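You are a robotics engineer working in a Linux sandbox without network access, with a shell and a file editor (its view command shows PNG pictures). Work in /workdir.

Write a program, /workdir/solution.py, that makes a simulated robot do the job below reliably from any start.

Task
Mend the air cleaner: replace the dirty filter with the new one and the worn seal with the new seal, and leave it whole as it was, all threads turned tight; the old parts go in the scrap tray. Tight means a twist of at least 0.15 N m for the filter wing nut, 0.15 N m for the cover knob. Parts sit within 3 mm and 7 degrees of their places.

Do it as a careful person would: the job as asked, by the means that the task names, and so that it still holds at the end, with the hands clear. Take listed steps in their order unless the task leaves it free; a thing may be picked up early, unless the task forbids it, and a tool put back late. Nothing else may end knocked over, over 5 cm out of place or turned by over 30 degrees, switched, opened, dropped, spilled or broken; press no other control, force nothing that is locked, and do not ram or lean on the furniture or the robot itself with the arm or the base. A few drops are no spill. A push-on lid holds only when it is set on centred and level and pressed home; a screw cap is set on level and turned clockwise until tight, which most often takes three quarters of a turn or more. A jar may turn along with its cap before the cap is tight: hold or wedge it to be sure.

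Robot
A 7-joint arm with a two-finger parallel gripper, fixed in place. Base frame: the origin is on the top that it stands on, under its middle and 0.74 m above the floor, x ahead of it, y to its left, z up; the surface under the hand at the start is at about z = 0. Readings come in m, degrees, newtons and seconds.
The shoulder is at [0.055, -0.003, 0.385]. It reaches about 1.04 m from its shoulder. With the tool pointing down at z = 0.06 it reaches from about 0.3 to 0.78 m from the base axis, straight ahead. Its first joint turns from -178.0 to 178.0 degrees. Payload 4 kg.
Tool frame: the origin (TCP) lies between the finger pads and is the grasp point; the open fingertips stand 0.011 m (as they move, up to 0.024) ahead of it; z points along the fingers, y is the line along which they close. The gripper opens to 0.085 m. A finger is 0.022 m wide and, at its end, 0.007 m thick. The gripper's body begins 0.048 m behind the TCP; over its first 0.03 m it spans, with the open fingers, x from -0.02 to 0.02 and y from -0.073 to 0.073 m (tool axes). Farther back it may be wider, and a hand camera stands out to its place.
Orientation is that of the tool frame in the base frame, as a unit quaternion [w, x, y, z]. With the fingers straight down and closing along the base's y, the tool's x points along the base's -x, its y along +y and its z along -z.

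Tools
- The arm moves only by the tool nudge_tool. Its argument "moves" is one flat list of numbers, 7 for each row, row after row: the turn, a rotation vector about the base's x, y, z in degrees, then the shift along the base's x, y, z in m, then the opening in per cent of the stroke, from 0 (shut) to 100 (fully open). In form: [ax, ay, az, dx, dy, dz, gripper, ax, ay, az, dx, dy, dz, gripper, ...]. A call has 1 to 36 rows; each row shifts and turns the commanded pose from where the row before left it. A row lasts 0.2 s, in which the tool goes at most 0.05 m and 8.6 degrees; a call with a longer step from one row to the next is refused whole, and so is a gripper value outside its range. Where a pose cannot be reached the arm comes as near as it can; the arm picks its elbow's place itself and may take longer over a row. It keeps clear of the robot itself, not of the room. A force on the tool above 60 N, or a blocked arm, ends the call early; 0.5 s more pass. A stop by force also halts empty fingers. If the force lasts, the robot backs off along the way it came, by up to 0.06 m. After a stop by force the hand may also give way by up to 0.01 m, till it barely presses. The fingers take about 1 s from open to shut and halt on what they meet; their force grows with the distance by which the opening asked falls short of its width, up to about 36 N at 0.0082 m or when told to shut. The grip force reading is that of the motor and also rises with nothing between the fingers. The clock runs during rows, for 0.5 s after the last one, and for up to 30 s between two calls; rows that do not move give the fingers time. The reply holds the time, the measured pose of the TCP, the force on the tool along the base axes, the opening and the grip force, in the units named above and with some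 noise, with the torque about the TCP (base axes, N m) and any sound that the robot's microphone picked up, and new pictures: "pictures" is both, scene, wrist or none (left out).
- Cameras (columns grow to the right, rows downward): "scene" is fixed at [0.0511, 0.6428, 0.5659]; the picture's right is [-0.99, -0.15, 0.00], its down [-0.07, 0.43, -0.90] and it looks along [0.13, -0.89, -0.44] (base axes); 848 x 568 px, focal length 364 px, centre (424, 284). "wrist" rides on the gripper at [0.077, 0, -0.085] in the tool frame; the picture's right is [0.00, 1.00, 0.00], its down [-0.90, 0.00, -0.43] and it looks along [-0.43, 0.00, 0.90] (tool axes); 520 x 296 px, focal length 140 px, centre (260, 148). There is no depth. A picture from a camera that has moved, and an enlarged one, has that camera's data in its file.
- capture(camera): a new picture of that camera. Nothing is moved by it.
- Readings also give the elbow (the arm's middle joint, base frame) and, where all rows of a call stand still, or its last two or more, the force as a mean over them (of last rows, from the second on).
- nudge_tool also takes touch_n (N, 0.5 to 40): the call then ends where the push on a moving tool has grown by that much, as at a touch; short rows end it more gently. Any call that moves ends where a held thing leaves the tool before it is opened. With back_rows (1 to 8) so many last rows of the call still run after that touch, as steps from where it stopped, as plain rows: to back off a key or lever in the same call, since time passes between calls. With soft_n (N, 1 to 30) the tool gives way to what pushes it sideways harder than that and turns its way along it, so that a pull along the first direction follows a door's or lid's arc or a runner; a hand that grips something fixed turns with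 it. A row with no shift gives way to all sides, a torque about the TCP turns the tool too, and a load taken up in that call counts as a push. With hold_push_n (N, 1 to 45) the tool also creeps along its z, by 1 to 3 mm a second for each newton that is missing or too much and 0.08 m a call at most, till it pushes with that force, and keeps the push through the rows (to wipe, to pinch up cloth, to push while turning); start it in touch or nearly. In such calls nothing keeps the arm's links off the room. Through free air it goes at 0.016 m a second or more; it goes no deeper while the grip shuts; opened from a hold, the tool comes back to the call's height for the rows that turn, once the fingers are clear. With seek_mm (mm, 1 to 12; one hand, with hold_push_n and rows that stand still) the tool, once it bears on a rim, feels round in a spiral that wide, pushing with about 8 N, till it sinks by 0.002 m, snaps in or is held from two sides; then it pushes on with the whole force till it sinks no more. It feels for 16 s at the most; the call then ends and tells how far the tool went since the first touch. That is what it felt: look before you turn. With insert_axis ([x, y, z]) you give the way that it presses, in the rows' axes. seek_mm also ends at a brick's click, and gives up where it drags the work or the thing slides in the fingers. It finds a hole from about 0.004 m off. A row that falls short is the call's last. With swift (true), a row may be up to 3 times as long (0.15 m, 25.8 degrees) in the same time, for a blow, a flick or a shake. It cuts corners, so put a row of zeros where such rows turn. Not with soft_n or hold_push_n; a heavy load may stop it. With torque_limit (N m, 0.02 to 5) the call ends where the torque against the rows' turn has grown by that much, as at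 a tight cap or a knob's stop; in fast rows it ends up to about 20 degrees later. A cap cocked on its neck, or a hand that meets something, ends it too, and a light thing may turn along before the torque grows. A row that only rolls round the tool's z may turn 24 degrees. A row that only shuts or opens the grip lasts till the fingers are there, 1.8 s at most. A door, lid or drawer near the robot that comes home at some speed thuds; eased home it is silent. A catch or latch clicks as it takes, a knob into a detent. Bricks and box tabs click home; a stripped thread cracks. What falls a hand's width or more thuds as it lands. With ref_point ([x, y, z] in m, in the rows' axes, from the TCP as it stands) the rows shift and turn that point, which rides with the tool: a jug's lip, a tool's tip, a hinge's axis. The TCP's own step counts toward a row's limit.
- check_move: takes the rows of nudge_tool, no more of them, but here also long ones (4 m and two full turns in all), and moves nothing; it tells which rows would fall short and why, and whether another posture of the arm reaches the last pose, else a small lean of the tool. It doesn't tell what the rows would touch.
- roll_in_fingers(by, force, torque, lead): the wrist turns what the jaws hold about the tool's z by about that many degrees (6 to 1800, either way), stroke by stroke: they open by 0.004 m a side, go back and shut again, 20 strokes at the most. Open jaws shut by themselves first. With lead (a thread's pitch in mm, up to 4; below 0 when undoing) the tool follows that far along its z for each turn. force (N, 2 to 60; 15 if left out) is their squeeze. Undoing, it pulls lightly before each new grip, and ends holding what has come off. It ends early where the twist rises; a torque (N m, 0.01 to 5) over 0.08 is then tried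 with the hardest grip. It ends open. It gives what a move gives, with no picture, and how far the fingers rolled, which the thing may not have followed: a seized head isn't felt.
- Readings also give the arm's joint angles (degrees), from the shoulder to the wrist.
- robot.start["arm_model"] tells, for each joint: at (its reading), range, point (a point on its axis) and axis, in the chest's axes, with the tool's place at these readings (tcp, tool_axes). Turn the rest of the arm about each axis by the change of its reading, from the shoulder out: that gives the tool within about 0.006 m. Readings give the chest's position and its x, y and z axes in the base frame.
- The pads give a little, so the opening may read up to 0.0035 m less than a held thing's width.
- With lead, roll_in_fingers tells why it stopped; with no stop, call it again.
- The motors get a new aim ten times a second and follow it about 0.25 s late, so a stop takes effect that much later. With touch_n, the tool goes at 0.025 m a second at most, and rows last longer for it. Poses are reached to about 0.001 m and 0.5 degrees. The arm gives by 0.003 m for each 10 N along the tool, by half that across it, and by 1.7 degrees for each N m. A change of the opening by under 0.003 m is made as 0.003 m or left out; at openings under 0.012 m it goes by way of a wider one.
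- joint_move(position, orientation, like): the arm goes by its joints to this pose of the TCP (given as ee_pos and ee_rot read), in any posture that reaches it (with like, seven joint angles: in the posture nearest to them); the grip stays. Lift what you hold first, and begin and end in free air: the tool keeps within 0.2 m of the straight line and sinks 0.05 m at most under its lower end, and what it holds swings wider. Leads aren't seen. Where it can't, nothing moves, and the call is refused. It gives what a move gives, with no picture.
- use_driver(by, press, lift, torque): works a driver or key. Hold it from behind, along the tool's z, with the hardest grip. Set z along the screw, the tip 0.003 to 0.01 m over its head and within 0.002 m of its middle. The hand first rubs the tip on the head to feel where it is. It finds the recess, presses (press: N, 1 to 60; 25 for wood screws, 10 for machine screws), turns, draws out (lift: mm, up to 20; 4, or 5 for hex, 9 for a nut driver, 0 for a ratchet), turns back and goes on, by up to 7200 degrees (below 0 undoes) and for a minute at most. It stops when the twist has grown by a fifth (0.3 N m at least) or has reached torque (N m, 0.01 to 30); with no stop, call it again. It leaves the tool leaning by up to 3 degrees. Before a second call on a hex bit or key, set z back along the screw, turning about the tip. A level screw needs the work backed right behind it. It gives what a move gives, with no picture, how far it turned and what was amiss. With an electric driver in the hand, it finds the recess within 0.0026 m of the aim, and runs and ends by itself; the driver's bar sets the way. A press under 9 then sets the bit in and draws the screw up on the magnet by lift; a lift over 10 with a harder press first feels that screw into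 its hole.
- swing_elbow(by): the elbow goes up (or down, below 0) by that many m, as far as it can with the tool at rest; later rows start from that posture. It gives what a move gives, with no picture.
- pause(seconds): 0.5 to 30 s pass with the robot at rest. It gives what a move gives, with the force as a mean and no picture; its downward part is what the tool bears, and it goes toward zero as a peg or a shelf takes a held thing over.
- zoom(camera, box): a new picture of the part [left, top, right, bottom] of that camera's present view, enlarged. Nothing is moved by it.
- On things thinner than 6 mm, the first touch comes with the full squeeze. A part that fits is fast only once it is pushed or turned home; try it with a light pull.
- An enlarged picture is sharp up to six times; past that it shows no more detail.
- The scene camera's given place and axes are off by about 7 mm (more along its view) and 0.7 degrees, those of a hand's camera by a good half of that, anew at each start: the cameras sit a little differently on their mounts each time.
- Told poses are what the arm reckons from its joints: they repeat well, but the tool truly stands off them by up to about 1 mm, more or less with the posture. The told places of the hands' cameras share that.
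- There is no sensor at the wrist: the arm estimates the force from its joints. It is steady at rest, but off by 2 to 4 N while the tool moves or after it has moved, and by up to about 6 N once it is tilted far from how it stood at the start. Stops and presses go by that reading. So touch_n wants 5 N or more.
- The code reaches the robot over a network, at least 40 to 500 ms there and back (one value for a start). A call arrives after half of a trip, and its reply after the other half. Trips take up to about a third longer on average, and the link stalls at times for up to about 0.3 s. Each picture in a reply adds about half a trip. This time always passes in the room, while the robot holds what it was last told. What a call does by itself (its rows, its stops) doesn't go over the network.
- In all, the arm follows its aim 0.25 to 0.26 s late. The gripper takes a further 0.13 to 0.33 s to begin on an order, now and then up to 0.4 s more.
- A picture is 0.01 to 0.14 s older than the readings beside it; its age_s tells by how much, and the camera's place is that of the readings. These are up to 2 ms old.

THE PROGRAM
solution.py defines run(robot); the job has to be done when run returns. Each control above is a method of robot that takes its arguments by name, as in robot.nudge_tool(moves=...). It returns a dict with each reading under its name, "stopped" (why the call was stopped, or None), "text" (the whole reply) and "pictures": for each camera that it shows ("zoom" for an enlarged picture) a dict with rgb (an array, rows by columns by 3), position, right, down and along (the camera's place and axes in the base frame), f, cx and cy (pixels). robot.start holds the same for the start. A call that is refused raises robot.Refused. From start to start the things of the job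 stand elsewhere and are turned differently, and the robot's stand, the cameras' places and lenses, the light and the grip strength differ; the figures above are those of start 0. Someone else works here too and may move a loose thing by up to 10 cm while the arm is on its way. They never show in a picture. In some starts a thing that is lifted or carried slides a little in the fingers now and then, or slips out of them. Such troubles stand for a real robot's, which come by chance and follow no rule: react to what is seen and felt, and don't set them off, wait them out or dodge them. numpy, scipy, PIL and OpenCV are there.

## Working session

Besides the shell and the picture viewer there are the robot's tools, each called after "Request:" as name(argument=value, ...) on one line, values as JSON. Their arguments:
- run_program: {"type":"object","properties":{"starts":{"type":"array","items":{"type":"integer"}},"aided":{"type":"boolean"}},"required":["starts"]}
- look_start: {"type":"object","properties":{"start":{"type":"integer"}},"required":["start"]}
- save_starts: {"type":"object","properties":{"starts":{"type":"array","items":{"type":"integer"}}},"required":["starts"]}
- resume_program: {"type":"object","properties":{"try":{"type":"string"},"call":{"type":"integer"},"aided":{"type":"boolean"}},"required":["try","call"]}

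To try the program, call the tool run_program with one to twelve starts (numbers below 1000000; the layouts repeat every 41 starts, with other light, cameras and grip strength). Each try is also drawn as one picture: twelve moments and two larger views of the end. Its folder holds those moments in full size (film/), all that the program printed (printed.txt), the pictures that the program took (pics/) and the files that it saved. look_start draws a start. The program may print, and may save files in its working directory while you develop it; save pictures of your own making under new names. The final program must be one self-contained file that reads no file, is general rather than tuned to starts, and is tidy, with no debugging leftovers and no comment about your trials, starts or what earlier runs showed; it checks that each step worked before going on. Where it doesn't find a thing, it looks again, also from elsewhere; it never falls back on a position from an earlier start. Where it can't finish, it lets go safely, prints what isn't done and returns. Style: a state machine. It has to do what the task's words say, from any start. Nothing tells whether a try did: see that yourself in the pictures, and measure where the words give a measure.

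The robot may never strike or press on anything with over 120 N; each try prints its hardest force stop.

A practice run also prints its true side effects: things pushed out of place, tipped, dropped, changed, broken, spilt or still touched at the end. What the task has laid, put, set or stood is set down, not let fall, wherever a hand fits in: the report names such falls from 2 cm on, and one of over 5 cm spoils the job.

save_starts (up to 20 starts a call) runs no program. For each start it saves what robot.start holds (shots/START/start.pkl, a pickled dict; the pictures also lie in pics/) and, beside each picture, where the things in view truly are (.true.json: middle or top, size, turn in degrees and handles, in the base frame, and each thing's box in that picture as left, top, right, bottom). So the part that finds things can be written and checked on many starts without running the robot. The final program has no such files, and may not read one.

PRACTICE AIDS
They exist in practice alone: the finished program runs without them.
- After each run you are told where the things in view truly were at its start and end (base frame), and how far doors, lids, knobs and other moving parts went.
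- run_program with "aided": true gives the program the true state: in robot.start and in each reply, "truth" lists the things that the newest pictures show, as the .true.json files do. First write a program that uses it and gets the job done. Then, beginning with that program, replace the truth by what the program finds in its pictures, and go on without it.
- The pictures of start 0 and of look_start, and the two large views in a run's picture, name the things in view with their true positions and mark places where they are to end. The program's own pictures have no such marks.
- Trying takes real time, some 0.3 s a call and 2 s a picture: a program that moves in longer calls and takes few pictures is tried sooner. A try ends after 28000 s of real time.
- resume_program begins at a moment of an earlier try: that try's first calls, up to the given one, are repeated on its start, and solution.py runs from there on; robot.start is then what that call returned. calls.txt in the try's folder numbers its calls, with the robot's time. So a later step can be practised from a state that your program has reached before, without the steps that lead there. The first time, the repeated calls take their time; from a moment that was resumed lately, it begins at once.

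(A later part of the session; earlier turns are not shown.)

```bash
cd /workdir && cat src/a_base.py src/b_parts.py
```

```text
"""Service the air cleaner: swap its filter and seal, then close it up tight.

Lengths are in metres, angles in degrees, poses in the robot's base frame.  A part's own frame has
its origin in the middle of its underside and z along its bore.
"""
import contextlib
import copy
import dataclasses
import functools
import itertools
import math
from enum import Enum, auto

import cv2
import numpy as np
from scipy import ndimage
from scipy.optimize import least_squares
from scipy.spatial.transform import Rotation

UP = np.array([0.0, 0.0, 1.0])


class Setback(Exception):
    """A step did not work out; the state machine may try it again."""


# ---------------------------------------------------------------------------------------------
# Geometry
# ---------------------------------------------------------------------------------------------

def rot_z(angle):
    c, s = math.cos(math.radians(angle)), math.sin(math.radians(angle))
    return np.array([[c, -s, 0], [s, c, 0], [0, 0, 1]])


def rot_y(angle):
    c, s = math.cos(math.radians(angle)), math.sin(math.radians(angle))
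    return np.array([[c, 0, s], [0, 1, 0], [-s, 0, c]])


def wrap(angle, period=360):
    return (angle + period / 2) % period - period / 2


def at_height(point, z):
    return np.array([point[0], point[1], z])


def apart(a, b):
    """Horizontal distance."""
    return math.hypot(a[0] - b[0], a[1] - b[1])


def azimuth(vector):
    return math.degrees(math.atan2(vector[1], vector[0]))


def circle(radius, z, count=64):
    angle = np.arange(count) * 2 * np.pi / count
    return np.stack([radius * np.cos(angle), radius * np.sin(angle), np.full(count, z)], 1)


def lathe(*profile):
    """Corner points of a convex solid of revolution with these (radius, z) rings."""
    return np.vstack([circle(radius, z) for radius, z in profile])


def box(xs, ys, zs):
    return np.array(list(itertools.product(xs, ys, zs)), float)


@dataclasses.dataclass
class Pose:
    p: np.ndarray
    R: np.ndarray = dataclasses.field(default_factory=lambda: np.eye(3))

    def __matmul__(self, other):
        return Pose(self.p + self.R @ other.p, self.R @ other.R)

    def inverse(self):
        return Pose(-self.R.T @ self.p, self.R.T)

    def apply(self, points):
        return points @ self.R.T + self.p

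    def moved(self, shift):
        return Pose(self.p + shift, self.R)

    @property
    def yaw(self):
        """Heading of the x axis, read off the y axis so that it holds at any lean."""
        side = np.cross(UP, self.R[:, 0]) @ self.R[:, 1]
        y = self.R[:, 1] * (1 if side >= 0 else -1)
        return math.degrees(math.atan2(-y[0], y[1]))

    @property
    def tilt(self):
        return math.degrees(math.acos(np.clip(self.R[2, 2], -1, 1)))


# ---------------------------------------------------------------------------------------------
# The robot's build
# ---------------------------------------------------------------------------------------------

SHOULDER = np.array([0.06, 0.0, 0.385])
UPPER_ARM, FOREARM, WRIST_TO_TCP = 0.4208, 0.3143, 0.3095
STROKE = 0.085
PAD_HALF_WIDTH, PAD_LENGTH = 0.011, 0.0375


def tool_axes(yaw, lean=0.0):
    """Fingers down with the camera towards `yaw`; a lean swings them that way, the camera up."""
    return rot_z(yaw) @ rot_y(-lean) @ np.diag([1.0, -1.0, -1.0])


def lean_of(pose):
    return math.degrees(math.atan2(pose.R[2, 0], -pose.R[2, 2]))


def bearing(point):
    return azimuth(point - SHOULDER)


def polar(angle, radius, z):
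    return at_height(SHOULDER, z) + rot_z(angle)[:, 0] * radius


def fingertip(width):
    """How far the fingertips stand ahead of the TCP at this opening."""
    return math.sqrt(0.0575 ** 2 - (0.037 - (STROKE - width) / 2) ** 2) - 0.033


def finger_boxes(width):
    """The fingers and the front of the gripper as (xs, ys, zs) ranges in the tool frame."""
    half, tip = width / 2, fingertip(width)
    boxes = [((-0.02, 0.02), (-0.05, 0.05), (-0.07, -0.048)),
             ((-0.036, 0.036), (-0.045, 0.045), (-0.11, -0.075))]
    for side in (1, -1):
        boxes += [((-0.011, 0.011), (side * half, side * (half + 0.008)), (tip - PAD_LENGTH, tip)),
                  ((-0.014, 0.014), (side * half, side * (half + 0.02)), (tip - 0.05, tip - 0.02)),
                  ((-0.019, 0.019), (side * (half + 0.002), side * (half + 0.03)), (-0.07, tip - 0.045)),
                  ((-0.02, 0.02), (side * 0.03, side * 0.073), (-0.095, -0.05))]
    return boxes


WRIST_BOXES = [((0.04, 0.10), (-0.02, 0.02), (-0.125, -0.085)),
               ((-0.055, -0.035), (-0.02, 0.02), (-0.125, -0.087)),
               ((0.0, 0.08), (-0.046, 0.046), (-0.175, -0.145)),
               ((-0.042, 0.042), (-0.042, 0.042), (-0.35, -0.11))]


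# ---------------------------------------------------------------------------------------------
# The parts
# ---------------------------------------------------------------------------------------------

SURE = 0.42            # share of an outline that a picture has to bear out
GREY = (0.06, 0.05)    # the hue of a grey thing in the light for which the parts' colours are given


@dataclasses.dataclass(frozen=True, eq=False)
class Part:
    name: str
    radius: float
    height: float
    pieces: tuple              # convex solids that make up its outline
    rings: tuple               # other sharp circles: (radius, z, +1 if the tint is higher inside)
    tint: tuple                # weights of red, green and blue that set it off from its background
    hue: tuple                 # ranges of ln(R/G) and of ln(G/B) on it
    patch: tuple               # (inner radius, outer radius, z) of the ring that shows this hue
    body: tuple = ()           # the solids that it shows from the side, if `pieces` has just its top
    other_tints: tuple = ()    # weights like `tint` for backgrounds much darker or lighter than itself
    seat: float = 0.0          # height of its underside when fitted
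    grip_width: float = 0.0
    grip_level: float = 0.0    # how far above its underside the fingertips end
    squeeze: float = 0.0       # the opening to ask for when holding it
    leans: tuple = (0,)        # leans of the hand that can work it on the stud, best first
    lead: float = 0.0          # pitch of its thread
    free_run: float = 0.0      # how far above its seat it rests before its thread or push fit takes
    period: float = 0.0        # the turn after which it looks the same, 0 if round
    tilts: tuple = (90,)       # tilts at which it can lie once it has fallen over
    snag: tuple = ()           # height of its lowest point, and its tilt, where it can catch askew on the stud
    mouth: tuple = ()          # radii of a ring within a bore that only its underside has, and of one round it
    evidence: float = SURE     # share of its outline that has to be seen before it counts as found
    shiny: bool = False        # its brightness varies too much to go by
    dark: bool = False         # it is set off by being dark and grey, not by a tint


def knob_ribs():
    rib = np.vstack([box((0.013,), (-0.003, 0.003), (0.011, 0.0218)),
                     box((0.0163,), (-0.0013, 0.0013), (0.011, 0.0218))])
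    return tuple(rib @ rot_z(angle).T for angle in np.arange(22.5, 360, 45))


def nut_wings():
    wing = np.array([(x, y, z) for y in (-0.0017, 0.0017) for x, z in
                     ((0.007, 0.002), (0.0095, 0.002), (0.0175, 0.006), (0.0205, 0.0125),
                      (0.018, 0.017), (0.0115, 0.017), (0.007, 0.009))])
    return wing, wing @ rot_z(180).T


def seal(name, tint, hue, **more):
    ring = lathe((0.0218, 0), (0.023, 0.0012), (0.023, 0.0088), (0.0218, 0.010))
    return Part(name, 0.023, 0.010, (ring,), ((0.0124, 0.009, -1),),
                tint, hue, (0.014, 0.022, 0.008), seat=0.030, grip_width=0.046, grip_level=0.002,
                leans=(30, 40, 45, 50, 55, -30), free_run=0.015, snag=(0.1, 64), evidence=0.52, **more)


def filter_element(name, hue, **more):
    return Part(name, 0.029, 0.048, (lathe((0.029, 0.045), (0.029, 0.048)),), ((0.0047, 0.048, -1),),
                (1, 0, -1.2), hue, (0.008, 0.027, 0.048), seat=0.040, grip_width=0.058,
                grip_level=0.034, leans=(0, 15, 25, 35, 45, -20), body=(lathe((0.029, 0), (0.029, 0.048)),), **more)


TAN = ((0.10, 0.55), (0.15, 0.70))
NEW_SEAL = seal("new seal", (-1.5, 1.5, -0.6), ((-2.5, -0.25), (0.08, 1.2)), squeeze=0.041,
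                other_tints=((-1, 1.5, -0.5),))
WORN_SEAL = seal("worn seal", (1, 0, -1.3), TAN, squeeze=0.035, other_tints=((1, 0, -1), (1, 0, -1.8)))
NEW_FILTER = filter_element("new filter", ((0.40, 1.5), (0.30, 2.5)), free_run=NEW_SEAL.free_run,
                            tilts=(90, 180), mouth=(0.009, 0.02))
DIRTY_FILTER = filter_element("dirty filter", TAN)
NUT = Part("wing nut", 0.020, 0.017,
           (lathe((0.0095, 0), (0.0095, 0.0078), (0.0083, 0.009)), *nut_wings()), (),
           (-1, 2, -1), ((-0.05, 0.55), (0.2, 3.0)), (0.005, 0.010, 0.008), seat=0.088,
           grip_width=0.019, grip_level=0.0017, lead=0.00125, free_run=0.007, period=180,
           tilts=(90, 131, 180), shiny=True)
COVER = Part("cover", 0.0495, 0.098,
             (lathe((0.0497, 0.002), (0.046, 0.080), (0.042, 0.084)),
              lathe((0.020, 0.084), (0.020, 0.097), (0.019, 0.098))), ((0.004, 0.098, -1),),
             (1, -0.7, -0.3), ((0.45, 2.5), (-0.3, 0.55)), (0.026, 0.042, 0.07), seat=0.030,
             grip_width=0.040, grip_level=0.0862, tilts=(92.5, 149, 180), snag=(0.030, 28))
KNOB = Part("knob", 0.016, 0.023,
            (lathe((0.010, 0), (0.010, 0.0105)), lathe((0.0146, 0.0105), (0.0146, 0.022), (0.0137, 0.023)),
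             *knob_ribs()), (),
            (), ((-0.20, 0.30), (-0.20, 0.35)), (0.0, 0.013, 0.020), seat=0.128,
            grip_width=0.030, grip_level=0.008, lead=0.001, free_run=0.0065, period=45,
            tilts=(67, 90, 180), mouth=(0.0018, 0.0075), evidence=0.46, dark=True)
PAN = Part("base", 0.053, 0.040, (), ((0.050, 0.030, 1), (0.051, 0.040, -1)),
           (0.33, 0.33, 0.33), ((-0.20, 0.35), (-0.20, 0.40)), (0.025, 0.058, 0.030))

STUD_TIP, SPIGOT_TOP, SPIGOT_RADIUS = 0.137, 0.05, 0.0135
PLATE_SIZE, PLATE_RADIUS, PLATE_HEIGHT = np.array([0.16, 0.12]), 0.10, 0.008
COVER_SHOULDER, COVER_WALL = 0.084, 0.003
TRAY_SIZE, TRAY_HEIGHT, TRAY_WALL, TRAY_FLOOR = np.array([0.19, 0.14]), 0.03, 0.01, 0.004


@functools.cache
def pinch(width, low, high, lean):
    """The tool pose that centres the pads on the z axis between two heights, fingertips at the lower."""
    axes, tip = tool_axes(0, lean), fingertip(width)
    pad = box(np.linspace(-PAD_HALF_WIDTH, PAD_HALF_WIDTH, 23), (0,),
              np.linspace(tip - PAD_LENGTH, tip, 38)) @ axes.T
    level = low - pad[:, 2].min()
    return Pose(np.array([-pad[pad[:, 2] + level <= max(high, low + 0.005), 0].mean(), 0, level]), axes)


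def grip_on(part, lean):
    """Pose of the tool in the frame of an upright part that it holds with this lean."""
    return pinch(part.grip_width, part.grip_level, part.height, lean)


def waist(part):
    """The point of a part about which it is gripped."""
    return UP * (part.grip_level + part.height) / 2


def envelope(part):
    """Points round a part and across its two ends."""
    return lathe(*itertools.product(part.radius * np.array([1, 0.6, 0.2]), (0, part.height)))[::4]


def whole(part):
    """The part with an outline that holds from any side."""
    return dataclasses.replace(part, pieces=part.body or part.pieces, rings=())


def resting(part, place, heading, tilt):
    """The pose of a part that lies on this place with its top tilted towards `heading`."""
    axes = rot_z(heading) @ rot_y(tilt) @ rot_z(90)
    lowest = (np.vstack(whole(part).pieces) @ axes[2]).min()
    return Pose(place - at_height(axes[:, 2] * part.height / 2, lowest), axes)
```

```bash
cd /workdir && cat src/f_job.py | sed -n 1,460p
```

```text
# ---------------------------------------------------------------------------------------------
# The job
# ---------------------------------------------------------------------------------------------

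class Goal(Enum):
    ASIDE = "set aside"
    TRAY = "put in the scrap tray"
    STUD = "fitted"


class State(Enum):
    SURVEY = auto()         # map the bench and find the things
    CHOOSE = auto()         # pick the state that brings the present step on
    LOOK_AHEAD = auto()     # see where the part is to go, while the hand is empty
    UNSCREW = auto()
    LIFT_OFF = auto()       # draw a part off the stud
    PICK_UP = auto()        # take an upright part from the bench
    SET_DOWN = auto()
    FIT = auto()            # put a part on the stud
    PRESS = auto()
    TIGHTEN = auto()
    CHECK = auto()          # look whether the part is where it belongs
    RECOVER = auto()        # after a setback
    FIND = auto()           # look for a part that fell or was moved
    RESCUE = auto()         # take a part that lies tipped, perched or hemmed in
    TIP_UP = auto()         # push a lying nut back on to its foot
    LAY_ASIDE = auto()      # put it on a free place, as upright as can be
    WITHDRAW = auto()
    DONE = auto()


STEPS = ((KNOB, Goal.ASIDE), (COVER, Goal.ASIDE), (NUT, Goal.ASIDE),
         (DIRTY_FILTER, Goal.TRAY), (WORN_SEAL, Goal.TRAY),
         (NEW_SEAL, Goal.STUD), (NEW_FILTER, Goal.STUD), (NUT, Goal.STUD), (COVER, Goal.STUD), (KNOB, Goal.STUD))

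PATIENCE = 24           # setbacks and rescues that the whole job may have
PASSING_HEIGHT = 0.165  # clear over the cleaner; the empty hand travels no lower
CARRY_HEIGHT = 0.05     # clear over the tray; a load travels this low wherever there is room
LEANS = (-35, 55)       # how far the hand can lean close over the bench
TIGHT = 0.28            # N m: the 0.15 asked for, and the error of the reading
GIVE = 1.7              # degrees that the arm gives for each N m
PRESS_OPENING = 0.02
# How the edge of the shut fingers goes to tip the nut up: (distance before the rim it turns over, height).
TIPPING_PATH = ((0.034, 0.012), (0.009, 0.012), (0.006, 0.0143), (0.003, 0.0155), (0.0, 0.016), (-0.008, 0.016))


def righting_lean(grip):
    """The lean of the hand that holds a part most nearly upright, with the tool at `grip` on it."""
    return math.degrees(math.atan2(grip.R[2, 0], -grip.R[2, 2]))


class Job:
    def __init__(self, robot):
        self.arm, self.bench = Arm(robot), Bench()
        self.steps = list(STEPS)
        self.patience, self.trouble = PATIENCE, None
        self.setbacks = 0       # of the present step
        self.places = []        # where its part may go
        self.grip = None        # the tool's pose in the frame of the part that it holds
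        self.held_width = 0.0
        self.last_place = None  # of a part that is lost
        self.push = []          # the tool poses that are to tip the nut up
        self.laid_axis = UP     # the way that the top of the part last laid aside pointed
        self.wound = 0.0        # how far the part being tightened has been turned

    @property
    def part(self):
        return self.steps[0][0]

    @property
    def goal(self):
        return self.steps[0][1]

    def run(self):
        state = State.SURVEY
        while state is not State.DONE:
            try:
                state = getattr(self, state.name.lower())()
            except (Setback, ValueError, cv2.error, self.arm.robot.Refused) as trouble:
                self.setbacks, self.patience, self.trouble = self.setbacks + 1, self.patience - 1, trouble
                state = (State.DONE if state is State.WITHDRAW else
                         State.RECOVER if self.patience > 0 else State.WITHDRAW)
        for part, goal in self.steps:
            print(f"Not done: the {part.name} is not {goal.value}.")
        print(f"Stopped by: {self.trouble}" if self.steps else "The air cleaner is mended.")

    def next_step(self):
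        self.steps.pop(0)
        self.setbacks, self.wound = 0, 0.0
        return State.CHOOSE

    def lose(self, place):
        """Note that the part is no longer known to be anywhere."""
        if self.part in self.bench.stack:
            self.bench.stack.remove(self.part)
        self.bench.loose.pop(self.part, None)
        self.grip, self.last_place = None, at_height(place, 0)

    # -- Getting about ------------------------------------------------------------------------

    def bulk(self):
        """Points on the hand and on what it holds, in the tool frame."""
        if self.grip is None:
            return hand_points(self.arm.opening)
        return np.vstack([hand_points(round(self.held_width + 0.015, 3)),
                          self.grip.inverse().apply(envelope(self.part))])

    def lowest(self, hand):
        """How far the hand and its load reach below the TCP."""
        return -(self.bulk() @ hand.R[2]).min()

    def floor_under(self, hand):
        """This tool pose at the least height at which the hand travels."""
        least = self.lowest(hand) + (PASSING_HEIGHT if self.grip is None else CARRY_HEIGHT)
        return Pose(at_height(hand.p, max(hand.p[2], least)), hand.R)

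    def route(self, target):
        """Poses from over the present one to over the target, at heights that leave ample room."""
        start, points, solids = self.arm.aim, self.bulk(), self.bench.solids()
        knots, heights = swing(start, target, self.arm.roll), []
        for knot in knots:
            low = self.floor_under(knot if self.grip is None else Pose(at_height(knot.p, 0), knot.R))
            options = []
            for lift in np.arange(0, 0.42 - min(low.p[2], 0.3), 0.02):
                cost = self.bench.awkwardness(low.moved(UP * lift), points, solids)
                options.append((cost + 4 * lift, low.p[2] + lift))
                if cost < 0.1:
                    break
            heights.append(min(options)[1])
        heights = ndimage.maximum_filter1d(heights, 3)
        heights[[0, -1]] = np.maximum(heights[[0, -1]], (start.p[2], target.p[2]))
        along = np.cumsum([0] + [apart(a.p, b.p) + 0.001 * abs(wrap(a.yaw - b.yaw))
                                 for a, b in zip(knots, knots[1:])])
        heights = (heights - abs(along - along[:, None])).max(1)
        return [Pose(at_height(knot.p, z), knot.R) for knot, z in zip(knots, heights)]

    def travel(self, target):
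        arm = self.arm
        if apart(arm.aim.p, target.p) > 0.02 or np.linalg.norm(turn_between(arm.aim, target)) > 10:
            self.cross(target)
            if arm.wrist_reversed and lean_of(target) < 10 and self.grip is None:
                arm.reset_posture()
                self.cross(target)
            arm.raise_elbow()
        arm.settle(target)

    def cross(self, target):
        first, *across = self.route(target)
        for knots in ([first], across, [self.floor_under(target)]):
            self.arm.glide(knots, FAST if self.grip is None else CARRY)

    def easiest(self, options):
        """Of (cost, tool pose) options the cheapest that the arm can get to."""
        ranked = sorted((option for option in options if option[0] < Bench.BLOCKED), key=lambda option: option[0])
        for _, hand in ranked[:3] + ranked[3:24:2]:
            knots = self.route(hand)
            if self.arm.can_follow(knots[:-1:len(knots) // 20 + 1] + [knots[-1], hand]):
                return hand
        raise Setback("no pose of the hand reaches the place")

    def grasps(self, grip, places, without, yaws=None):
        """(cost, tool pose) for each heading in which the tool can stand at `grip` over one of these places."""
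        points, options = self.bulk(), []
        for place in places:
            solids = [solid for solid in self.bench.solids(without) if solid.top > place[2] + 0.005]
            heading = bearing(place)
            for turn in np.arange(-150, 151, 15) if yaws is None else wrap(yaws - heading):
                hand = Pose(place, rot_z(heading + turn)) @ grip
                cost = max(self.bench.awkwardness(hand.moved(UP * lift), points, solids) for lift in (0, 0.05, 0.12))
                options.append((cost + (turn / 150) ** 2 + 0.1 * abs(wrap(hand.yaw - self.arm.aim.yaw)) / 180, hand))
        return options

    def square_to(self, pose):
        """The headings in which the pads lie flat on a part, or None if any will do."""
        return pose.yaw + np.arange(0, 360, self.part.period) if self.part.period else None

    def best_grip(self, source, without):
        """The grip that suits both taking the part from this place and leaving it where it is to go."""
        ends = ([source], without), (self.places, (self.part, PAN) if self.goal is Goal.STUD else (self.part,))
        best = None
        for rank, lean in enumerate(self.part.leans):
            grip = grip_on(self.part, lean)
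            cost = 0.15 * rank + sum(min(cost for cost, _ in self.grasps(grip, *end)) for end in ends)
            if best is None or cost < best[0]:
                best = cost, grip
            if cost < 0.15 * (rank + 1):
                break
        return best[1]

    def peek(self, point, distance=0.0, slant=0):
        """Bring the camera over a point, if it can be with the hand leaning by about `slant`."""
        points, solids, options = self.bulk(), self.bench.solids(), []
        for lean, turn in itertools.product((0, 15, 30, 45), range(-150, 151, 30)):
            axes = tool_axes(bearing(point) + turn, lean)
            height = max(PASSING_HEIGHT + self.lowest(Pose(point, axes)), distance)
            eye = axes @ (self.arm.seat.p - (0.01, 0, 0))
            sight = tool_axes(bearing(point) + turn, 0.6 * lean)[:, 2]
            hand = Pose(point + sight * (height + eye[2] - point[2]) / sight[2] - eye, axes)
            options.append((self.bench.awkwardness(hand, points, solids) + abs(lean - slant) / 30 + (turn / 150) ** 2,
                            hand))
        self.travel(self.easiest(options))

    # -- Finding things -----------------------------------------------------------------------

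    def overview(self, angle, radius, lean):
        angle = np.clip(angle, -92, 92)
        self.travel(Pose(polar(angle, radius, SURVEY_HEIGHT), tool_axes(angle, lean)))
        return self.arm.look()

    def look_round(self, point):
        """Views of a point's wider surroundings from four sides, and from the scene camera."""
        angle, far = bearing(point), np.clip(apart(point, SHOULDER) + 0.05, 0.52, 0.62)
        return [self.overview(*where) for where in ((angle, 0.36, 10), (angle - 30, 0.42, 15),
                                                    (angle, far, 28), (angle + 30, 0.42, 15))]

    def sweep(self):
        """Views of the whole bench."""
        side = 1 if bearing(self.arm.pose.p) > 0 else -1
        return [self.overview(side * angle, 0.45, 18) for angle in range(90, -91, -30)]

    def calibrate(self, spot):
        """Look at the cover from four sides to learn how the wrist camera sits and how it shows colours."""
        views, heading = [], bearing(spot)
        self.peek(spot, 0.30)
        spot = measure_standing(self.arm.close_up(at_height(spot, 0.09), 0.12), COVER, spot, 0.05)[0].p
        for turn, back, height in ((0, 0, 0.30), (0, 0.11, 0.22), (-90, 0, 0.20), (90, 0, 0.20)):
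            axes = tool_axes(heading + turn)
            self.travel(Pose(at_height(spot, height) - back * axes[:, 0], axes))
            views.append(self.arm.close_up(at_height(spot, 0.09), 0.075))
        seat, place, sure = calibrate_seat(views, self.arm.seat, spot)
        if sure < SURE:
            raise Setback("the cover does not look as it should")
        self.arm.seat, self.bench.stud = seat, at_height(place, 0)
        self.arm.gains = self.arm.gains * white_balance(views, self.bench.stud)

    def chart(self, views, scene):
        """Find the new parts and the tray in these views and map the rest.  True if all were found."""
        bench = self.bench
        bench.loose, bench.tray = {}, None
        for view in views:
            view.reseat(self.arm.seat)
        bench.chart_bare(views)
        scores = []
        for part in (NEW_SEAL, NEW_FILTER):
            place, score = bench.spot(part, views + [scene])
            bench.loose[part] = Pose(place)
            scores.append(score)
        bench.tray, score = tray_match([view.without(bench.solids()) for view in views],
                                       Grid((0.25, 0), (0.9, 1.05), 0.008))
        bench.chart_room(views)
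        return min(scores) > 0.4 and score > 0.55

    def look_down_on(self, point):
        self.peek(point, 0.32)
        return [self.arm.close_up(point, 0.25)]

    def search(self, part, near, perches=()):
        """Yield ever less likely places of a part that is not where it was: on the bench, or on other things."""
        rejected = []
        for around, look in ((near, lambda: self.look_down_on(near)), (None, lambda: self.look_round(near)),
                             (None, self.sweep)):
            grid, score = self.bench.likelihood(part, look(), around)
            for _ in range(3):
                for place in rejected:
                    score[grid.distance(place) < min(part.radius + 0.015, 0.04)] = -1
                place, best = grid.best(score)
                if best > 0.25:
                    yield place
                    rejected.append(place)
            if around is near:
                yield from (place for place in perches if apart(place, near) < 0.15)
        yield from (place for place in perches if apart(place, near) >= 0.15)

    def measure_stud(self, expected):
        """Measure where the cleaner stands, from where the hand is.  Returns the view, or None.

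        Where it is expected, a rough likeness will do, as something may lie on it or sit askew.
        """
        bench = self.bench
        for within in (0.02, 0.004):
            view = self.arm.close_up(at_height(bench.stud, 0.06), 0.07)
            if COVER in bench.stack:
                pose, sure = measure_standing(view, COVER, at_height(bench.stud, COVER.seat), within)
            else:
                pose, sure = measure_standing(view, PAN, bench.stud, within)
            shift = apart(pose.p, bench.stud)
            if sure < SURE:
                return view if expected and sure > SURE / 2 and shift < 0.008 else None
            bench.stud = at_height(pose.p, 0)
            if shift < 0.008:
                return view
            self.peek(bench.stud)
        return None

    def sight_stud(self):
        """Go and see exactly where the cleaner stands, following it if it was moved."""
        shown = COVER if COVER in self.bench.stack else PAN
        last = self.bench.stud
        for place in itertools.chain([last], self.search(shown, last)):
            self.bench.stud = place
            self.peek(place)
            view = self.measure_stud(place is last)
            if view:
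                return view
        self.bench.stud = last
        raise Setback("the air cleaner is not to be found")

    def on_stud(self, view):
        """The pose of the part if this view shows it on the stud, seated or resting loosely."""
        part, stud = self.part, self.bench.stud
        places = [at_height(stud, level) for level in {part.seat, part.seat + part.free_run}]
        pose, sure = max((measure_standing(view, part, place, 0.004) for place in places),
                         key=lambda found: found[1] + 0.1 * (found[0].p[2] == part.seat))
        if sure < SURE:
            pose, sure = measure_fallen(view, part, places, 0.004)
        return pose if sure > SURE and apart(pose.p, stud) < 0.006 and pose.tilt < 15 else None

    def sight_fitted(self):
        pose = self.on_stud(self.sight_stud())
        if pose is None:
            self.lose(self.bench.stud)
            raise Setback(f"the {self.part.name} is not to be seen on the cleaner")
        return pose

    def measure_loose(self, place):
        """Measure the part that stands near this place, from where the hand is."""
        part = self.part
        view = self.arm.close_up(place + UP * part.height / 2, part.radius + 0.03)
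        return measure_standing(view.without(self.bench.parts((part,))), part, place, 0.025)

    def sight_fallen(self, place):
        """Go and see how the part lies near this place: its pose if one look is clear or two agree, else None."""
        part, found = self.part, []
        solids = [solid for solid in self.bench.solids((part,)) if solid.radius > part.radius]
        solids.append(self.bench.plate(self.bench.plate_yaw))
        for lean in (0, 30, 15):
            self.peek(place, 0.15 + part.height, lean)
            model, levels = part, self.bench.supports(part, place)
            if part.snag and apart(place, self.bench.stud) < 0.035:
                model = dataclasses.replace(part, tilts=(*part.tilts, part.snag[1]))
                levels = np.union1d(levels, part.snag[0])
            view = self.arm.close_up(at_height(place, np.mean(levels)), part.radius + 0.04)
            pose, sure = measure_fallen(view, model, [at_height(place, level) for level in levels], 0.025, solids)
            middle = pose.apply(UP * part.height / 2)
            if sure > (0.62 if pose.tilt < 8 and part is not NUT else 0.8) and apart(middle, place) < 0.012:
                return pose
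            for other_sure, other_middle, other in found:
                if np.linalg.norm(middle - other_middle) < 0.006 and max(sure, other_sure) > part.evidence:
                    return pose if sure > other_sure else other
            found.append((sure, middle, pose))
            best, middle, _ = max(found, key=lambda look: look[0])
            if best < (SURE / 2 if lean == 0 else SURE):
                break
            place = at_height(middle, 0)
        return None

    def sight_tray(self):
        bench = self.bench
        self.peek(bench.tray.p, 0.25)
        for attempt in range(3):
            views = [self.arm.look()] if attempt == 0 else self.look_round(bench.tray.p)
            views = [view.without(bench.solids((Goal.TRAY, DIRTY_FILTER, WORN_SEAL))) for view in views]
            pose, score = tray_match(views, Grid(bench.tray.p, 0.25, 0.004), bench.tray.p)
            if score > 0.55 and apart(pose.p, bench.tray.p) < 0.12:
                bench.tray = pose
                return
        raise Setback("the scrap tray is not to be found")

    def holding(self):
        return self.grip is not None and self.arm.clasps and self.arm.width > self.held_width - SLIP

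    def check_hold(self, fresh=False):
        """Make sure that the part is in the fingers, and note how it sits there."""
        part, expected = self.part, self.grip.inverse()
        view = self.arm.close_up(self.arm.pose.apply(expected.apply(UP * part.height * 0.7)), part.radius + 0.015)
        held, sure = measure_held(view, part, expected, fresh)
        if not self.holding() or sure < SURE / 2:
            raise Setback(f"the {part.name} does not sit in the fingers")
        if sure > SURE:
            axes = tool_axes(0, righting_lean(held.inverse()))
            self.grip = Pose(-axes @ held.p, axes)

    # -- Handling -----------------------------------------------------------------------------

    def held_at(self, place, yaw=None):
        """The tool pose that holds the part upright with its underside at this place."""
        return Pose(place, rot_z(self.arm.aim.yaw if yaw is None else yaw)) @ self.grip

    def underside(self):
        return (self.arm.pose @ self.grip.inverse()).p

    def reach_down(self, hand, clear, slack=0.003):
        """Lower the open hand round a part, feeling its way from `clear` above the pose on."""
        self.arm.settle(hand.moved(UP * clear))
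        if self.arm.feel(hand, 0.005) and self.arm.pose.p[2] > hand.p[2] + slack:
            raise Setback(f"the fingers are stopped on their way round the {self.part.name}")

    def close_on(self, grip, anyhow=False):
        arm, part = self.arm, self.part
        arm.grip(part.squeeze)
        if part is NEW_SEAL:
            arm.rest()
        if not arm.clasps or not (anyhow or abs(arm.width - part.grip_width) < 0.009):
            raise Setback(f"the fingers missed the {part.name}")
        self.grip, self.held_width = grip, arm.width

    def open_hand(self, spare=0.02):
        self.arm.grip(self.part.grip_width + spare + (0.01 if self.part is NUT else 0))
        self.grip = None

    def raised(self, height=PASSING_HEIGHT):
        """The tool pose straight above the present one at which nothing reaches below this height."""
        aim = self.arm.aim
        return aim.moved(UP * max(0, height + self.lowest(aim) - aim.p[2]))

    def rise(self, height=PASSING_HEIGHT):
        """Go straight up as far as can be, and then out of a posture that leaves the joints no room."""
        with contextlib.suppress(Setback):
            self.arm.go(self.raised(height), CARRY)
        if self.arm.cramped:
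            self.arm.reset_posture()

    def lifts_clear(self):
        """Lift what the hand holds, if that is not fast.  True if it came."""
        arm, bench = self.arm, self.bench
        if self.grip is None or not arm.clasps or self.part in bench.stack:
            return False
        return (self.holding() or apart(arm.pose.p, bench.stud) > 0.04) and not arm.feel(self.raised(), 0.005, 8)

    def stroke_middle(self):
        """The heading about which the hand has most room for half turns on the stud."""
        part, stud = self.part, self.bench.stud
        points, solids = hand_points(0.05), self.bench.solids((PAN,))

        def cost(turn):
            hands = [Pose(at_height(stud, part.seat), rot_z(bearing(stud) + turn + swing)) @ grip_on(part, 0)
                     for swing in range(-90, 91, 30)]
            return max(self.bench.awkwardness(hand, points, solids) for hand in hands) + (turn / 100) ** 2

        return bearing(stud) + min(range(-60, 61, 15), key=cost)

    def take_thread(self, middle):
        """Grip the nut or the knob on the stud, at a heading within the strokes' range."""
        part, grip = self.part, grip_on(self.part, 0)
        self.open_hand()
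        pose = self.sight_fitted()
        yaw = middle if part is NUT else middle + (68 if self.goal is Goal.STUD else -68)
        hand = Pose(at_height(self.bench.stud, part.seat), rot_z(yaw + wrap(pose.yaw - yaw, part.period))) @ grip
        self.travel(Pose(at_height(hand.p, PASSING_HEIGHT + 0.025), hand.R))
        self.reach_down(hand, 0.025)
        self.close_on(grip)

    def wind(self, angle, level, pace=15, pull=0.0, **guard):
        """Roll the hand about the stud and follow the thread, from the part's underside at `level` on.

        A gripped part draws the hand towards the stud's true axis, which the next stroke then uses.
        """
        arm, bench, grip = self.arm, self.bench, self.grip or grip_on(self.part, 0)
```

```bash
cd /workdir && cat src/f_job.py | sed -n 461,900p
```

```text
        climb = self.part.lead * angle / 360 if self.grip else 0
        poses = [Pose(at_height(bench.stud, level + share * climb), rot_z(arm.aim.yaw + share * angle)) @ grip
                 for share in np.linspace(0, 1, math.ceil(abs(angle) / pace) + 1)]
        if pull:
            poses += [poses[-1].moved(UP * pull * share) for share in (0.4, 0.8, 1)]
        stopped = arm.follow(poses, **guard)
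        if self.grip and not stopped:
            bench.stud = bench.stud + 0.4 * at_height(arm.pose.p - arm.aim.p, 0)
        return stopped

    def comes_free(self, angle, level, pace=15):
        """Make a stroke, then pull lightly.  True if the thread does not hold the part."""
        before = self.arm.pose.p[2]
        self.wind(angle, level, pace, pull=0.003 + max(0, self.underside()[2] - level))
        return self.arm.pose.p[2] > before + self.part.lead * angle / 360 + 0.0018

    def snug(self):
        """Turn on bit by bit until the twist stands."""
        relaxed = self.arm.twist
        for _ in range(4):
            self.wind(-6, self.underside()[2], 3)
            if self.arm.twist - relaxed > TIGHT + 0.1:
                break

    def let_go(self):
        """Open the hand.  Returns the twist that it bore, told by the reading and by how it springs back."""
        arm = self.arm
        twist, yaw = arm.twist, arm.pose.yaw
        self.open_hand()
        return (twist - arm.twist + wrap(yaw - arm.pose.yaw) / GIVE) / 2

    def rescue_grasps(self, without, anyhow=False):
        """Open the hand for the part as it lies; returns the (cost, tool pose) options that have room.

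        They are square to the part and let the wrist turn it upright, or a quarter turn towards that;
        `anyhow` adds all that can just get hold of it.
        """
        part, pose = self.part, self.bench.loose[self.part]
        floor = max(0.0, pose.apply(np.vstack(whole(part).pieces))[:, 2].min())
        middle, width, offsets = pose.apply(waist(part)), part.grip_width, [(0, 0, 0)]
        yaws = (self.square_to(pose) if part is NUT else
                azimuth(pose.R[:, 2]) + np.array([0, 180]) if 25 < pose.tilt < 155 else None)
        mouth_up = pose.tilt > 120 and part in (COVER, NEW_FILTER)
        if mouth_up:
            middle = pose.apply(UP * 0.007)
        elif part is COVER and pose.tilt > 60:
            middle = pose.apply(UP * (COVER_SHOULDER + 0.018))
        if mouth_up and part is COVER:
            width, offsets = COVER_WALL, [(0, side * (part.radius - COVER_WALL / 2), 0) for side in (1, -1)]
        elif anyhow:
            yaws, offsets = None, [(ahead, 0, 0) for ahead in (0, -0.006)]
        if part is NUT and anyhow:
            width = 2 * part.radius
        self.arm.grip(width + (0.012 if anyhow else 0.022))
        reach = round(middle[2] - floor, 3)
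        low = max(0.0015, reach - 0.014) if pose.tilt > 25 else part.grip_level
        options = []
        for lean, offset in itertools.product((LEANS[0], -20, 0, 15, 30, 45, LEANS[1]), offsets):
            grip = pinch(width, low, reach + 0.008, lean).moved(offset)
            for cost, hand in self.grasps(grip, [at_height(middle, floor)], without, yaws):
                wanted = righting_lean(pose.inverse() @ hand)
                left = abs(wanted - np.clip(wanted, *LEANS)) - (100 if mouth_up else max(10, pose.tilt - 80))
                cost += min(6, (max(0, left) / 12) ** 2) + (lean / 60) ** 2 + abs(offset[0]) * 200
                options.append((cost, hand))
        return [option for option in options if option[0] < Bench.BLOCKED]

    def plan_tipping(self, pose):
        """The tool poses through which the shut fingers push the lying nut on to its foot."""
        solids = self.bench.solids((NUT,))
        if any(solid.beside(pose.p) < 0.045 for solid in solids):
            raise Setback("there is no room to tip the wing nut up")
        across = np.cross(pose.R[:, 0], UP)
        yaw = azimuth(across if across @ pose.R[:, 2] > 0 else -across)
        # A nut that rests on its wings first rolls back on to its side.
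        rim = at_height(pose.p, 0) - rot_z(yaw)[:, 0] * 0.0002 * max(0, pose.tilt - 90)
        path = [rim + rot_z(yaw) @ (ahead + PAD_HALF_WIDTH, 0, z + fingertip(0)) for ahead, z in TIPPING_PATH]
        options = [(max(self.bench.awkwardness(Pose(point, tool_axes(heading)), hand_points(0), solids)
                        for point in path) + (wrap(heading - bearing(rim)) / 150) ** 2,
                    Pose(path[0], tool_axes(heading))) for heading in (yaw, yaw + 180)]
        axes = self.easiest(options).R
        return [Pose(point, axes) for point in path]

    def retaking(self, hand):
        """How awkward it is to take the part from the side of its top, once this tool pose has laid it down."""
        top = azimuth((hand @ self.grip.inverse()).R[:, 2])
        points, solids = hand_points(STROKE), self.bench.solids((self.part,))
        return min(10, *(self.bench.awkwardness(Pose(hand.p, axes), points, solids)
                         for axes in (tool_axes(top, LEANS[0]), tool_axes(top + 180, 45))))

    def clear_way(self):
        """Put in steps that move aside the part which keeps the hand from the one wanted, and bring it back."""
        part, bench = self.part, self.bench
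        for other in [*bench.loose, *bench.stack[-1:]]:
            if other is not part and self.rescue_grasps((part, other), anyhow=True):
                home = (Goal.STUD if other in bench.stack and self.goal is Goal.STUD else
                        Goal.TRAY if other in (DIRTY_FILTER, WORN_SEAL) and bench.lies_in_tray(other) else None)
                self.steps[:0] = [(other, Goal.ASIDE)] + ([(part, Goal.ASIDE), (other, home)] if home else [])
                return State.RESCUE if other in bench.loose else State.CHOOSE
        raise Setback(f"there is no room to take the {part.name}")

    # -- The states ---------------------------------------------------------------------------

    def survey(self):
        arm, bench = self.arm, self.bench
        arm.grip(STROKE)
        arm.go(Pose(polar(np.clip(bearing(arm.aim.p), -90, 90), 0.45, SURVEY_HEIGHT), arm.aim.R), FAST)
        views = self.sweep() if self.setbacks else [self.overview(bearing(arm.aim.p), 0.4, 12)]
        scene = arm.look_from_scene()
        views += self.look_round(bench.spot(COVER, views + [scene])[0])
        spot, score = bench.spot(COVER, views)
        if score < 0.5:
            raise Setback("the air cleaner is not to be found")
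        bench.stud = spot
        self.calibrate(at_height(spot, COVER.seat))
        if not self.chart(views, scene) and not self.chart(views + self.sweep(), arm.look_from_scene()):
            raise Setback("the new parts and the tray are not all to be found")
        return State.CHOOSE

    def choose(self):
        bench = self.bench
        if not self.steps or self.patience <= 0:
            return State.WITHDRAW
        part, goal = self.steps[0]
        if part in bench.stack and goal is Goal.STUD:
            return State.TIGHTEN if part.lead else State.CHECK if part is NEW_SEAL else State.PRESS
        if part in bench.stack:
            return State.LOOK_AHEAD
        if part not in bench.loose:
            return State.FIND
        if (goal is Goal.ASIDE and bench.stands_free(part)) or (goal is Goal.TRAY and bench.lies_in_tray(part)):
            return self.next_step()
        return State.LOOK_AHEAD if bench.stands_free(part) else State.RESCUE

    def look_ahead(self):
        part, bench = self.part, self.bench
        if self.goal is Goal.STUD:
            self.sight_stud()
            self.places = [at_height(bench.stud, part.seat)]
        elif self.goal is Goal.TRAY:
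            self.sight_tray()
            self.places = bench.tray_places(part)
        else:
            self.places = [self.free_place()]
        return State.PICK_UP if part in bench.loose else State.UNSCREW if part.lead else State.LIFT_OFF

    def unscrew(self):
        arm, part, middle = self.arm, self.part, self.stroke_middle()
        self.take_thread(middle)
        level, stroke, end = part.seat, 90 - wrap(arm.aim.yaw - middle), part.seat + part.free_run
        for count in range(22):
            if (count == 0 and self.setbacks and self.comes_free(0, level)) or self.comes_free(stroke, level):
                if level < end - 0.003:    # it was loose already, so it sits that much deeper in the fingers
                    self.grip = self.grip.moved(UP * (level - end))
                return State.LIFT_OFF
            self.open_hand()
            level, stroke = min(level + part.lead * stroke / 360, end + 0.001), 180
            self.wind(-stroke, level)
            self.close_on(grip_on(part, 0))
        raise Setback(f"the {part.name} does not come off")

    def lift_off(self):
        arm, part, bench = self.arm, self.part, self.bench
        if self.grip is None:
            self.open_hand()
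            level = max(part.seat, self.sight_fitted().p[2] - 0.004)
            seat = at_height(bench.stud, level)
            grip = self.best_grip(seat, (PAN,))
            hand = self.easiest(self.grasps(grip, [seat], (PAN,)))
            self.travel(Pose(at_height(hand.p, PASSING_HEIGHT + self.lowest(hand)), hand.R))
            self.reach_down(hand, part.height - part.grip_level + 0.008)
            self.close_on(grip)
        start, load = arm.aim, arm.load
        freed, clear = (self.held_at(at_height(bench.stud, z)) for z in (self.underside()[2] + 0.025, PASSING_HEIGHT))
        if arm.feel(freed, 0.002, 40 if part.squeeze else 8) or arm.load > load + 8 or arm.feel(clear, 0.005, 10):
            arm.feel(start, SLOW)
            raise Setback(f"the {part.name} catches on the stud")
        bench.stack.remove(part)
        if not self.holding():
            raise Setback(f"the {part.name} did not come with the fingers")
        return State.SET_DOWN

    def pick_up(self):
        arm, part, bench = self.arm, self.part, self.bench
        self.open_hand(0.025)
        for _ in range(3):
            pose = bench.loose[part]
            grip = self.best_grip(pose.p, (part,))
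            options = self.grasps(grip, [pose.p], (part,), self.square_to(pose))
            if min(cost for cost, _ in options) >= Bench.BLOCKED or self.setbacks % 4 == 3:
                return State.RESCUE
            hand = self.easiest(options)
            self.travel(hand.moved(UP * (part.height - part.grip_level + 0.05)))
            found, sure = self.measure_loose(at_height(pose.p, 0))
            if sure < SURE:
                break
            bench.loose[part] = found
            turn = wrap(found.yaw - hand.yaw, part.period) if part.period else 0
            if apart(found.p, pose.p) < 0.012 and abs(turn) < 25:
                self.reach_down(Pose(found.p, rot_z(hand.yaw + turn)) @ grip, part.height - part.grip_level + 0.008)
                self.close_on(grip)
                del bench.loose[part]
                arm.go(arm.aim.moved(UP * 0.02), GENTLE)
                self.check_hold(fresh=True)
                return State.FIT if self.goal is Goal.STUD else State.SET_DOWN
        raise Setback(f"the {part.name} is not where it was")

    def free_place(self):
        """A place on the bench for the part, which has just been seen to be free."""
        bench, part, rejected = self.bench, self.part, []
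        for _ in range(5):
            place = bench.parking(part, bench.stud, rejected)[0]
            self.peek(place)
            view = self.arm.look().without(bench.solids())
            patch = Grid(place, part.radius + 0.03, 0.004)
            pixels, inside = view.project(patch.points()), patch.distance(place) < part.radius + 0.03
            if sample(view.bench_top(), pixels)[inside].sum() > 0.9 * sample(view.clear, pixels)[inside].sum():
                return place
            rejected.append(place)
        raise Setback(f"there is no room for the {part.name}")

    def set_down(self):
        arm, part = self.arm, self.part
        hand = self.easiest(self.grasps(self.grip, self.places, (part,)))
        place = (hand @ self.grip.inverse()).p
        self.travel(hand.moved(UP * 0.04))
        self.check_hold()
        arm.settle(self.held_at(place + UP * 0.03))
        if not arm.feel(self.held_at(place + UP * 0.004), 0.004):
            arm.go(self.held_at(place - UP * 0.0015), CREEP, touch_n=5)
        if self.underside()[2] > place[2] + 0.006:
            raise Setback(f"something is in the way of the {part.name}")
        self.open_hand(0.014)
        self.bench.loose[part] = Pose(place, rot_z(arm.aim.yaw))
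        arm.go(arm.aim.moved(UP * (part.height - part.grip_level + 0.05)), CARRY)
        return State.CHECK

    def fit(self):
        arm, part, bench = self.arm, self.part, self.bench
        seat = at_height(bench.stud, part.seat)
        yaw = self.stroke_middle() + 90 if part.lead else self.easiest(self.grasps(self.grip, [seat], (PAN,))).yaw
        self.travel(self.held_at(at_height(seat, PASSING_HEIGHT), yaw))
        self.check_hold()
        arm.settle(self.held_at(at_height(seat, STUD_TIP + 0.004)))
        rest = seat + UP * part.free_run
        slack = 0.008 if part is NEW_SEAL else 0.0015 if part.lead else 0.003
        for _ in range(2):
            if not arm.feel(self.held_at(rest + UP * 0.003), SLOW) and part is not NEW_SEAL:
                arm.feel(self.held_at(rest - UP * 0.003), CREEP, 5)
            if self.underside()[2] < rest[2] + slack or part is NEW_SEAL:
                break
            arm.seek()
            rest = at_height(self.underside(), rest[2])
        if self.underside()[2] > rest[2] + max(slack, 0.004):
            raise Setback(f"the {part.name} does not go on")
        if part.lead:
            bench.stud = at_height(self.underside(), 0)
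            if (self.comes_free(-180, self.underside()[2] - 0.001, 7.5)
                    and not arm.feel(arm.aim.moved(UP * 0.01), 0.002, 8)):
                raise Setback(f"the thread of the {part.name} does not take")
            self.wound = 180
        bench.stack.append(part)
        self.open_hand(0.02 if part.lead else 0.014)
        if part.lead:
            self.wind(180, part.seat)
            self.close_on(grip_on(part, 0))
        return State.CHOOSE

    def press(self):
        """Push the filter or the cover home with the fingertips; the filter takes the seal with it, level."""
        arm, part = self.arm, self.part
        self.rise()
        if self.setbacks:
            self.sight_fitted()
        tips = Pose(at_height(self.bench.stud, part.seat + part.height + fingertip(PRESS_OPENING)),
                    tool_axes(self.stroke_middle()))
        self.travel(Pose(at_height(tips.p, PASSING_HEIGHT + self.lowest(tips)), tips.R))
        arm.grip(PRESS_OPENING)
        arm.settle(tips.moved(UP * (part.free_run + 0.01)))
        for depth in (0.004, 0.009, 0.013, 0.017) if part.free_run else (0.003,):
            arm.go(tips.moved(-UP * depth), CREEP)
            height = arm.pose.p[2] - tips.p[2]
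            arm.let_up(tips.moved(UP * (max(height, 0) + 0.003)))
            if height < 0.001:
                break
        if abs(height) > 0.0015:
            raise Setback(f"the {part.name} does not go home")
        return State.CHECK

    def tighten(self):
        arm, part, middle = self.arm, self.part, self.stroke_middle()
        if self.grip is None:
            self.take_thread(middle)
        thread = 360 * part.free_run / part.lead
        for _ in range(24):
            before = wrap(arm.aim.yaw - middle)
            pace = 15 if 0 < self.wound < thread - 540 else 7.5
            if self.wind(-before - 90, part.seat + 0.0003, pace, torque_limit=TIGHT):
                self.snug()
            after = wrap(arm.aim.yaw - middle)
            self.wound += before - after
            if self.let_go() > TIGHT:
                if self.wound < 0.6 * thread:
                    raise Setback(f"the {part.name} binds before it is down")
                return State.CHECK
            self.wind(180 if after < -75 else 0, part.seat)
            self.close_on(grip_on(part, 0))
        raise Setback(f"the {part.name} does not get tight")

    def check(self):
        part, bench = self.part, self.bench
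        if self.goal is Goal.STUD:
            self.rise()
            self.sight_fitted()
            return self.next_step()
        pose, sure = self.measure_loose(bench.loose[part].p)
        if sure < SURE:
            raise Setback(f"the {part.name} is not where it was set down")
        bench.loose[part] = pose
        if self.goal is Goal.TRAY:
            self.sight_tray()
        return State.CHOOSE

    def recover(self):
        arm, part, bench = self.arm, self.part, self.bench
        if bench.tray is None:
            return State.SURVEY
        if self.lifts_clear():
            return State.LAY_ASIDE
        if self.grip is not None and not (self.holding() and part in bench.stack):
            self.lose(self.underside())
        elif part in bench.loose:
            self.lose(bench.loose[part].p)
        self.open_hand(0.03)
        self.rise()
        if part in bench.stack and self.goal is Goal.STUD and self.setbacks % 3 == 0:
            again = [(NEW_SEAL, Goal.ASIDE), (NEW_SEAL, Goal.STUD)] if part is NEW_FILTER else []
            self.steps[:0] = [(part, Goal.ASIDE), *again]
        return State.CHOOSE

    def find(self):
        part, bench, near = self.part, self.bench, self.last_place
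        perches = [at_height(pose.p, 0) for pose in bench.loose.values()]
        places = self.search(part, near, perches)
        if apart(near, bench.stud) < PAN.radius:
            self.peek(bench.stud)
            if self.on_stud(self.arm.close_up(at_height(bench.stud, 0.06), 0.07)):
                bench.stack.append(part)
                return State.CHOOSE
            places = itertools.chain([bench.stud], places)
        for place in places:
            pose = None
            with contextlib.suppress(Setback):
                pose = self.sight_fallen(place)
            if pose is None:
                continue
            if part is NEW_FILTER and 60 < pose.tilt < 120 and pose.R[:2, 2] @ self.laid_axis[:2] < 0:
                pose = pose @ Pose(UP * part.height, rot_y(180))    # its two ends look alike from the side
            if pose.tilt < 8 and apart(pose.p, bench.stud) < 0.004:
                bench.stack.append(part)
            else:
                bench.loose[part] = pose
            return State.CHOOSE
        self.patience -= PATIENCE // 4
        raise Setback(f"the {part.name} is not to be found")

    def rescue(self):
        arm, part, bench = self.arm, self.part, self.bench
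        self.setbacks, self.patience = self.setbacks + 1, self.patience - 1
        pose, self.trouble = bench.loose[part], f"the {part.name} does not stand free and upright"
        if part is NUT and pose.tilt > 60:
            with contextlib.suppress(Setback):
                self.push = self.plan_tipping(pose)
                return State.TIP_UP
            # Lying in a tight place, it is moved as if it stood, with the pads flat on its wings.
            middle, floor = pose.apply(waist(part)), pose.apply(np.vstack(part.pieces))[:, 2].min()
            pose = bench.loose[part] = Pose(at_height(middle, floor), rot_z(azimuth(pose.R[:, 0])))
        options = self.rescue_grasps((part,)) or self.rescue_grasps((part,), anyhow=True)
        if not options:
            return self.clear_way()
        hand = self.easiest(options)
        self.travel(hand.moved(UP * (part.height + 0.02)))
        self.reach_down(hand, part.height + 0.01, 0.008)
        self.close_on(pose.inverse() @ arm.pose, anyhow=True)
        if arm.feel(arm.aim.moved(0.03 * (pose.R[:, 2] if part is COVER and pose.tilt < 45 else UP)), SLOW, 10):
            self.open_hand()
            raise Setback(f"the {part.name} is stuck")
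        del bench.loose[part]
        return State.LAY_ASIDE

    def tip_up(self):
        arm, (start, *push) = self.arm, self.push
        arm.grip(0)
        self.travel(start.moved(UP * 0.03))
        self.reach_down(start, 0.015)
        arm.settle(start)
        self.lose(self.bench.loose[NUT].p)
        arm.glide(push, 0.0015)
        self.rise()
        self.open_hand()
        return State.CHOOSE

    def lay_aside(self):
        arm, part = self.arm, self.part
        leaning = Pose(np.zeros(3), tool_axes(0, np.clip(righting_lean(self.grip), *LEANS)))
        load, options = leaning @ self.grip.inverse(), []
        laying = leaning.moved(at_height(-load.apply(UP * part.height / 2), self.lowest(leaning)))
        for rank, place in enumerate(self.bench.parking(part, arm.pose.p)):
            options += [(cost + 0.3 * rank + (self.retaking(hand) if load.tilt > 45 else 0), hand)
                        for cost, hand in self.grasps(laying, [place], (part,))]
        hand = self.easiest(options)
        self.travel(hand.moved(UP * 0.035))
        arm.feel(hand.moved(-UP * 0.012), 0.002)
        arm.grip(self.held_width + 0.02)
        load = hand @ self.grip.inverse()
        self.lose(load.apply(UP * part.height / 2))
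        self.laid_axis = load.R[:, 2]
        arm.go(arm.aim.moved(-0.04 * arm.aim.R[:, 2]), GENTLE)
        self.rise()
        return State.CHOOSE

    def withdraw(self):
        arm = self.arm
        if self.lifts_clear():
            try:
                self.lay_aside()
            except (Setback, arm.robot.Refused):
                with contextlib.suppress(Setback):
                    arm.feel(Pose(at_height(arm.aim.p, 0), arm.aim.R), SLOW)
        if self.steps:
            arm.grip(min(arm.width + 0.02, STROKE))
        self.grip = None
        self.rise(0.3)
        return State.DONE


def run(robot):
    Job(robot).run()
```

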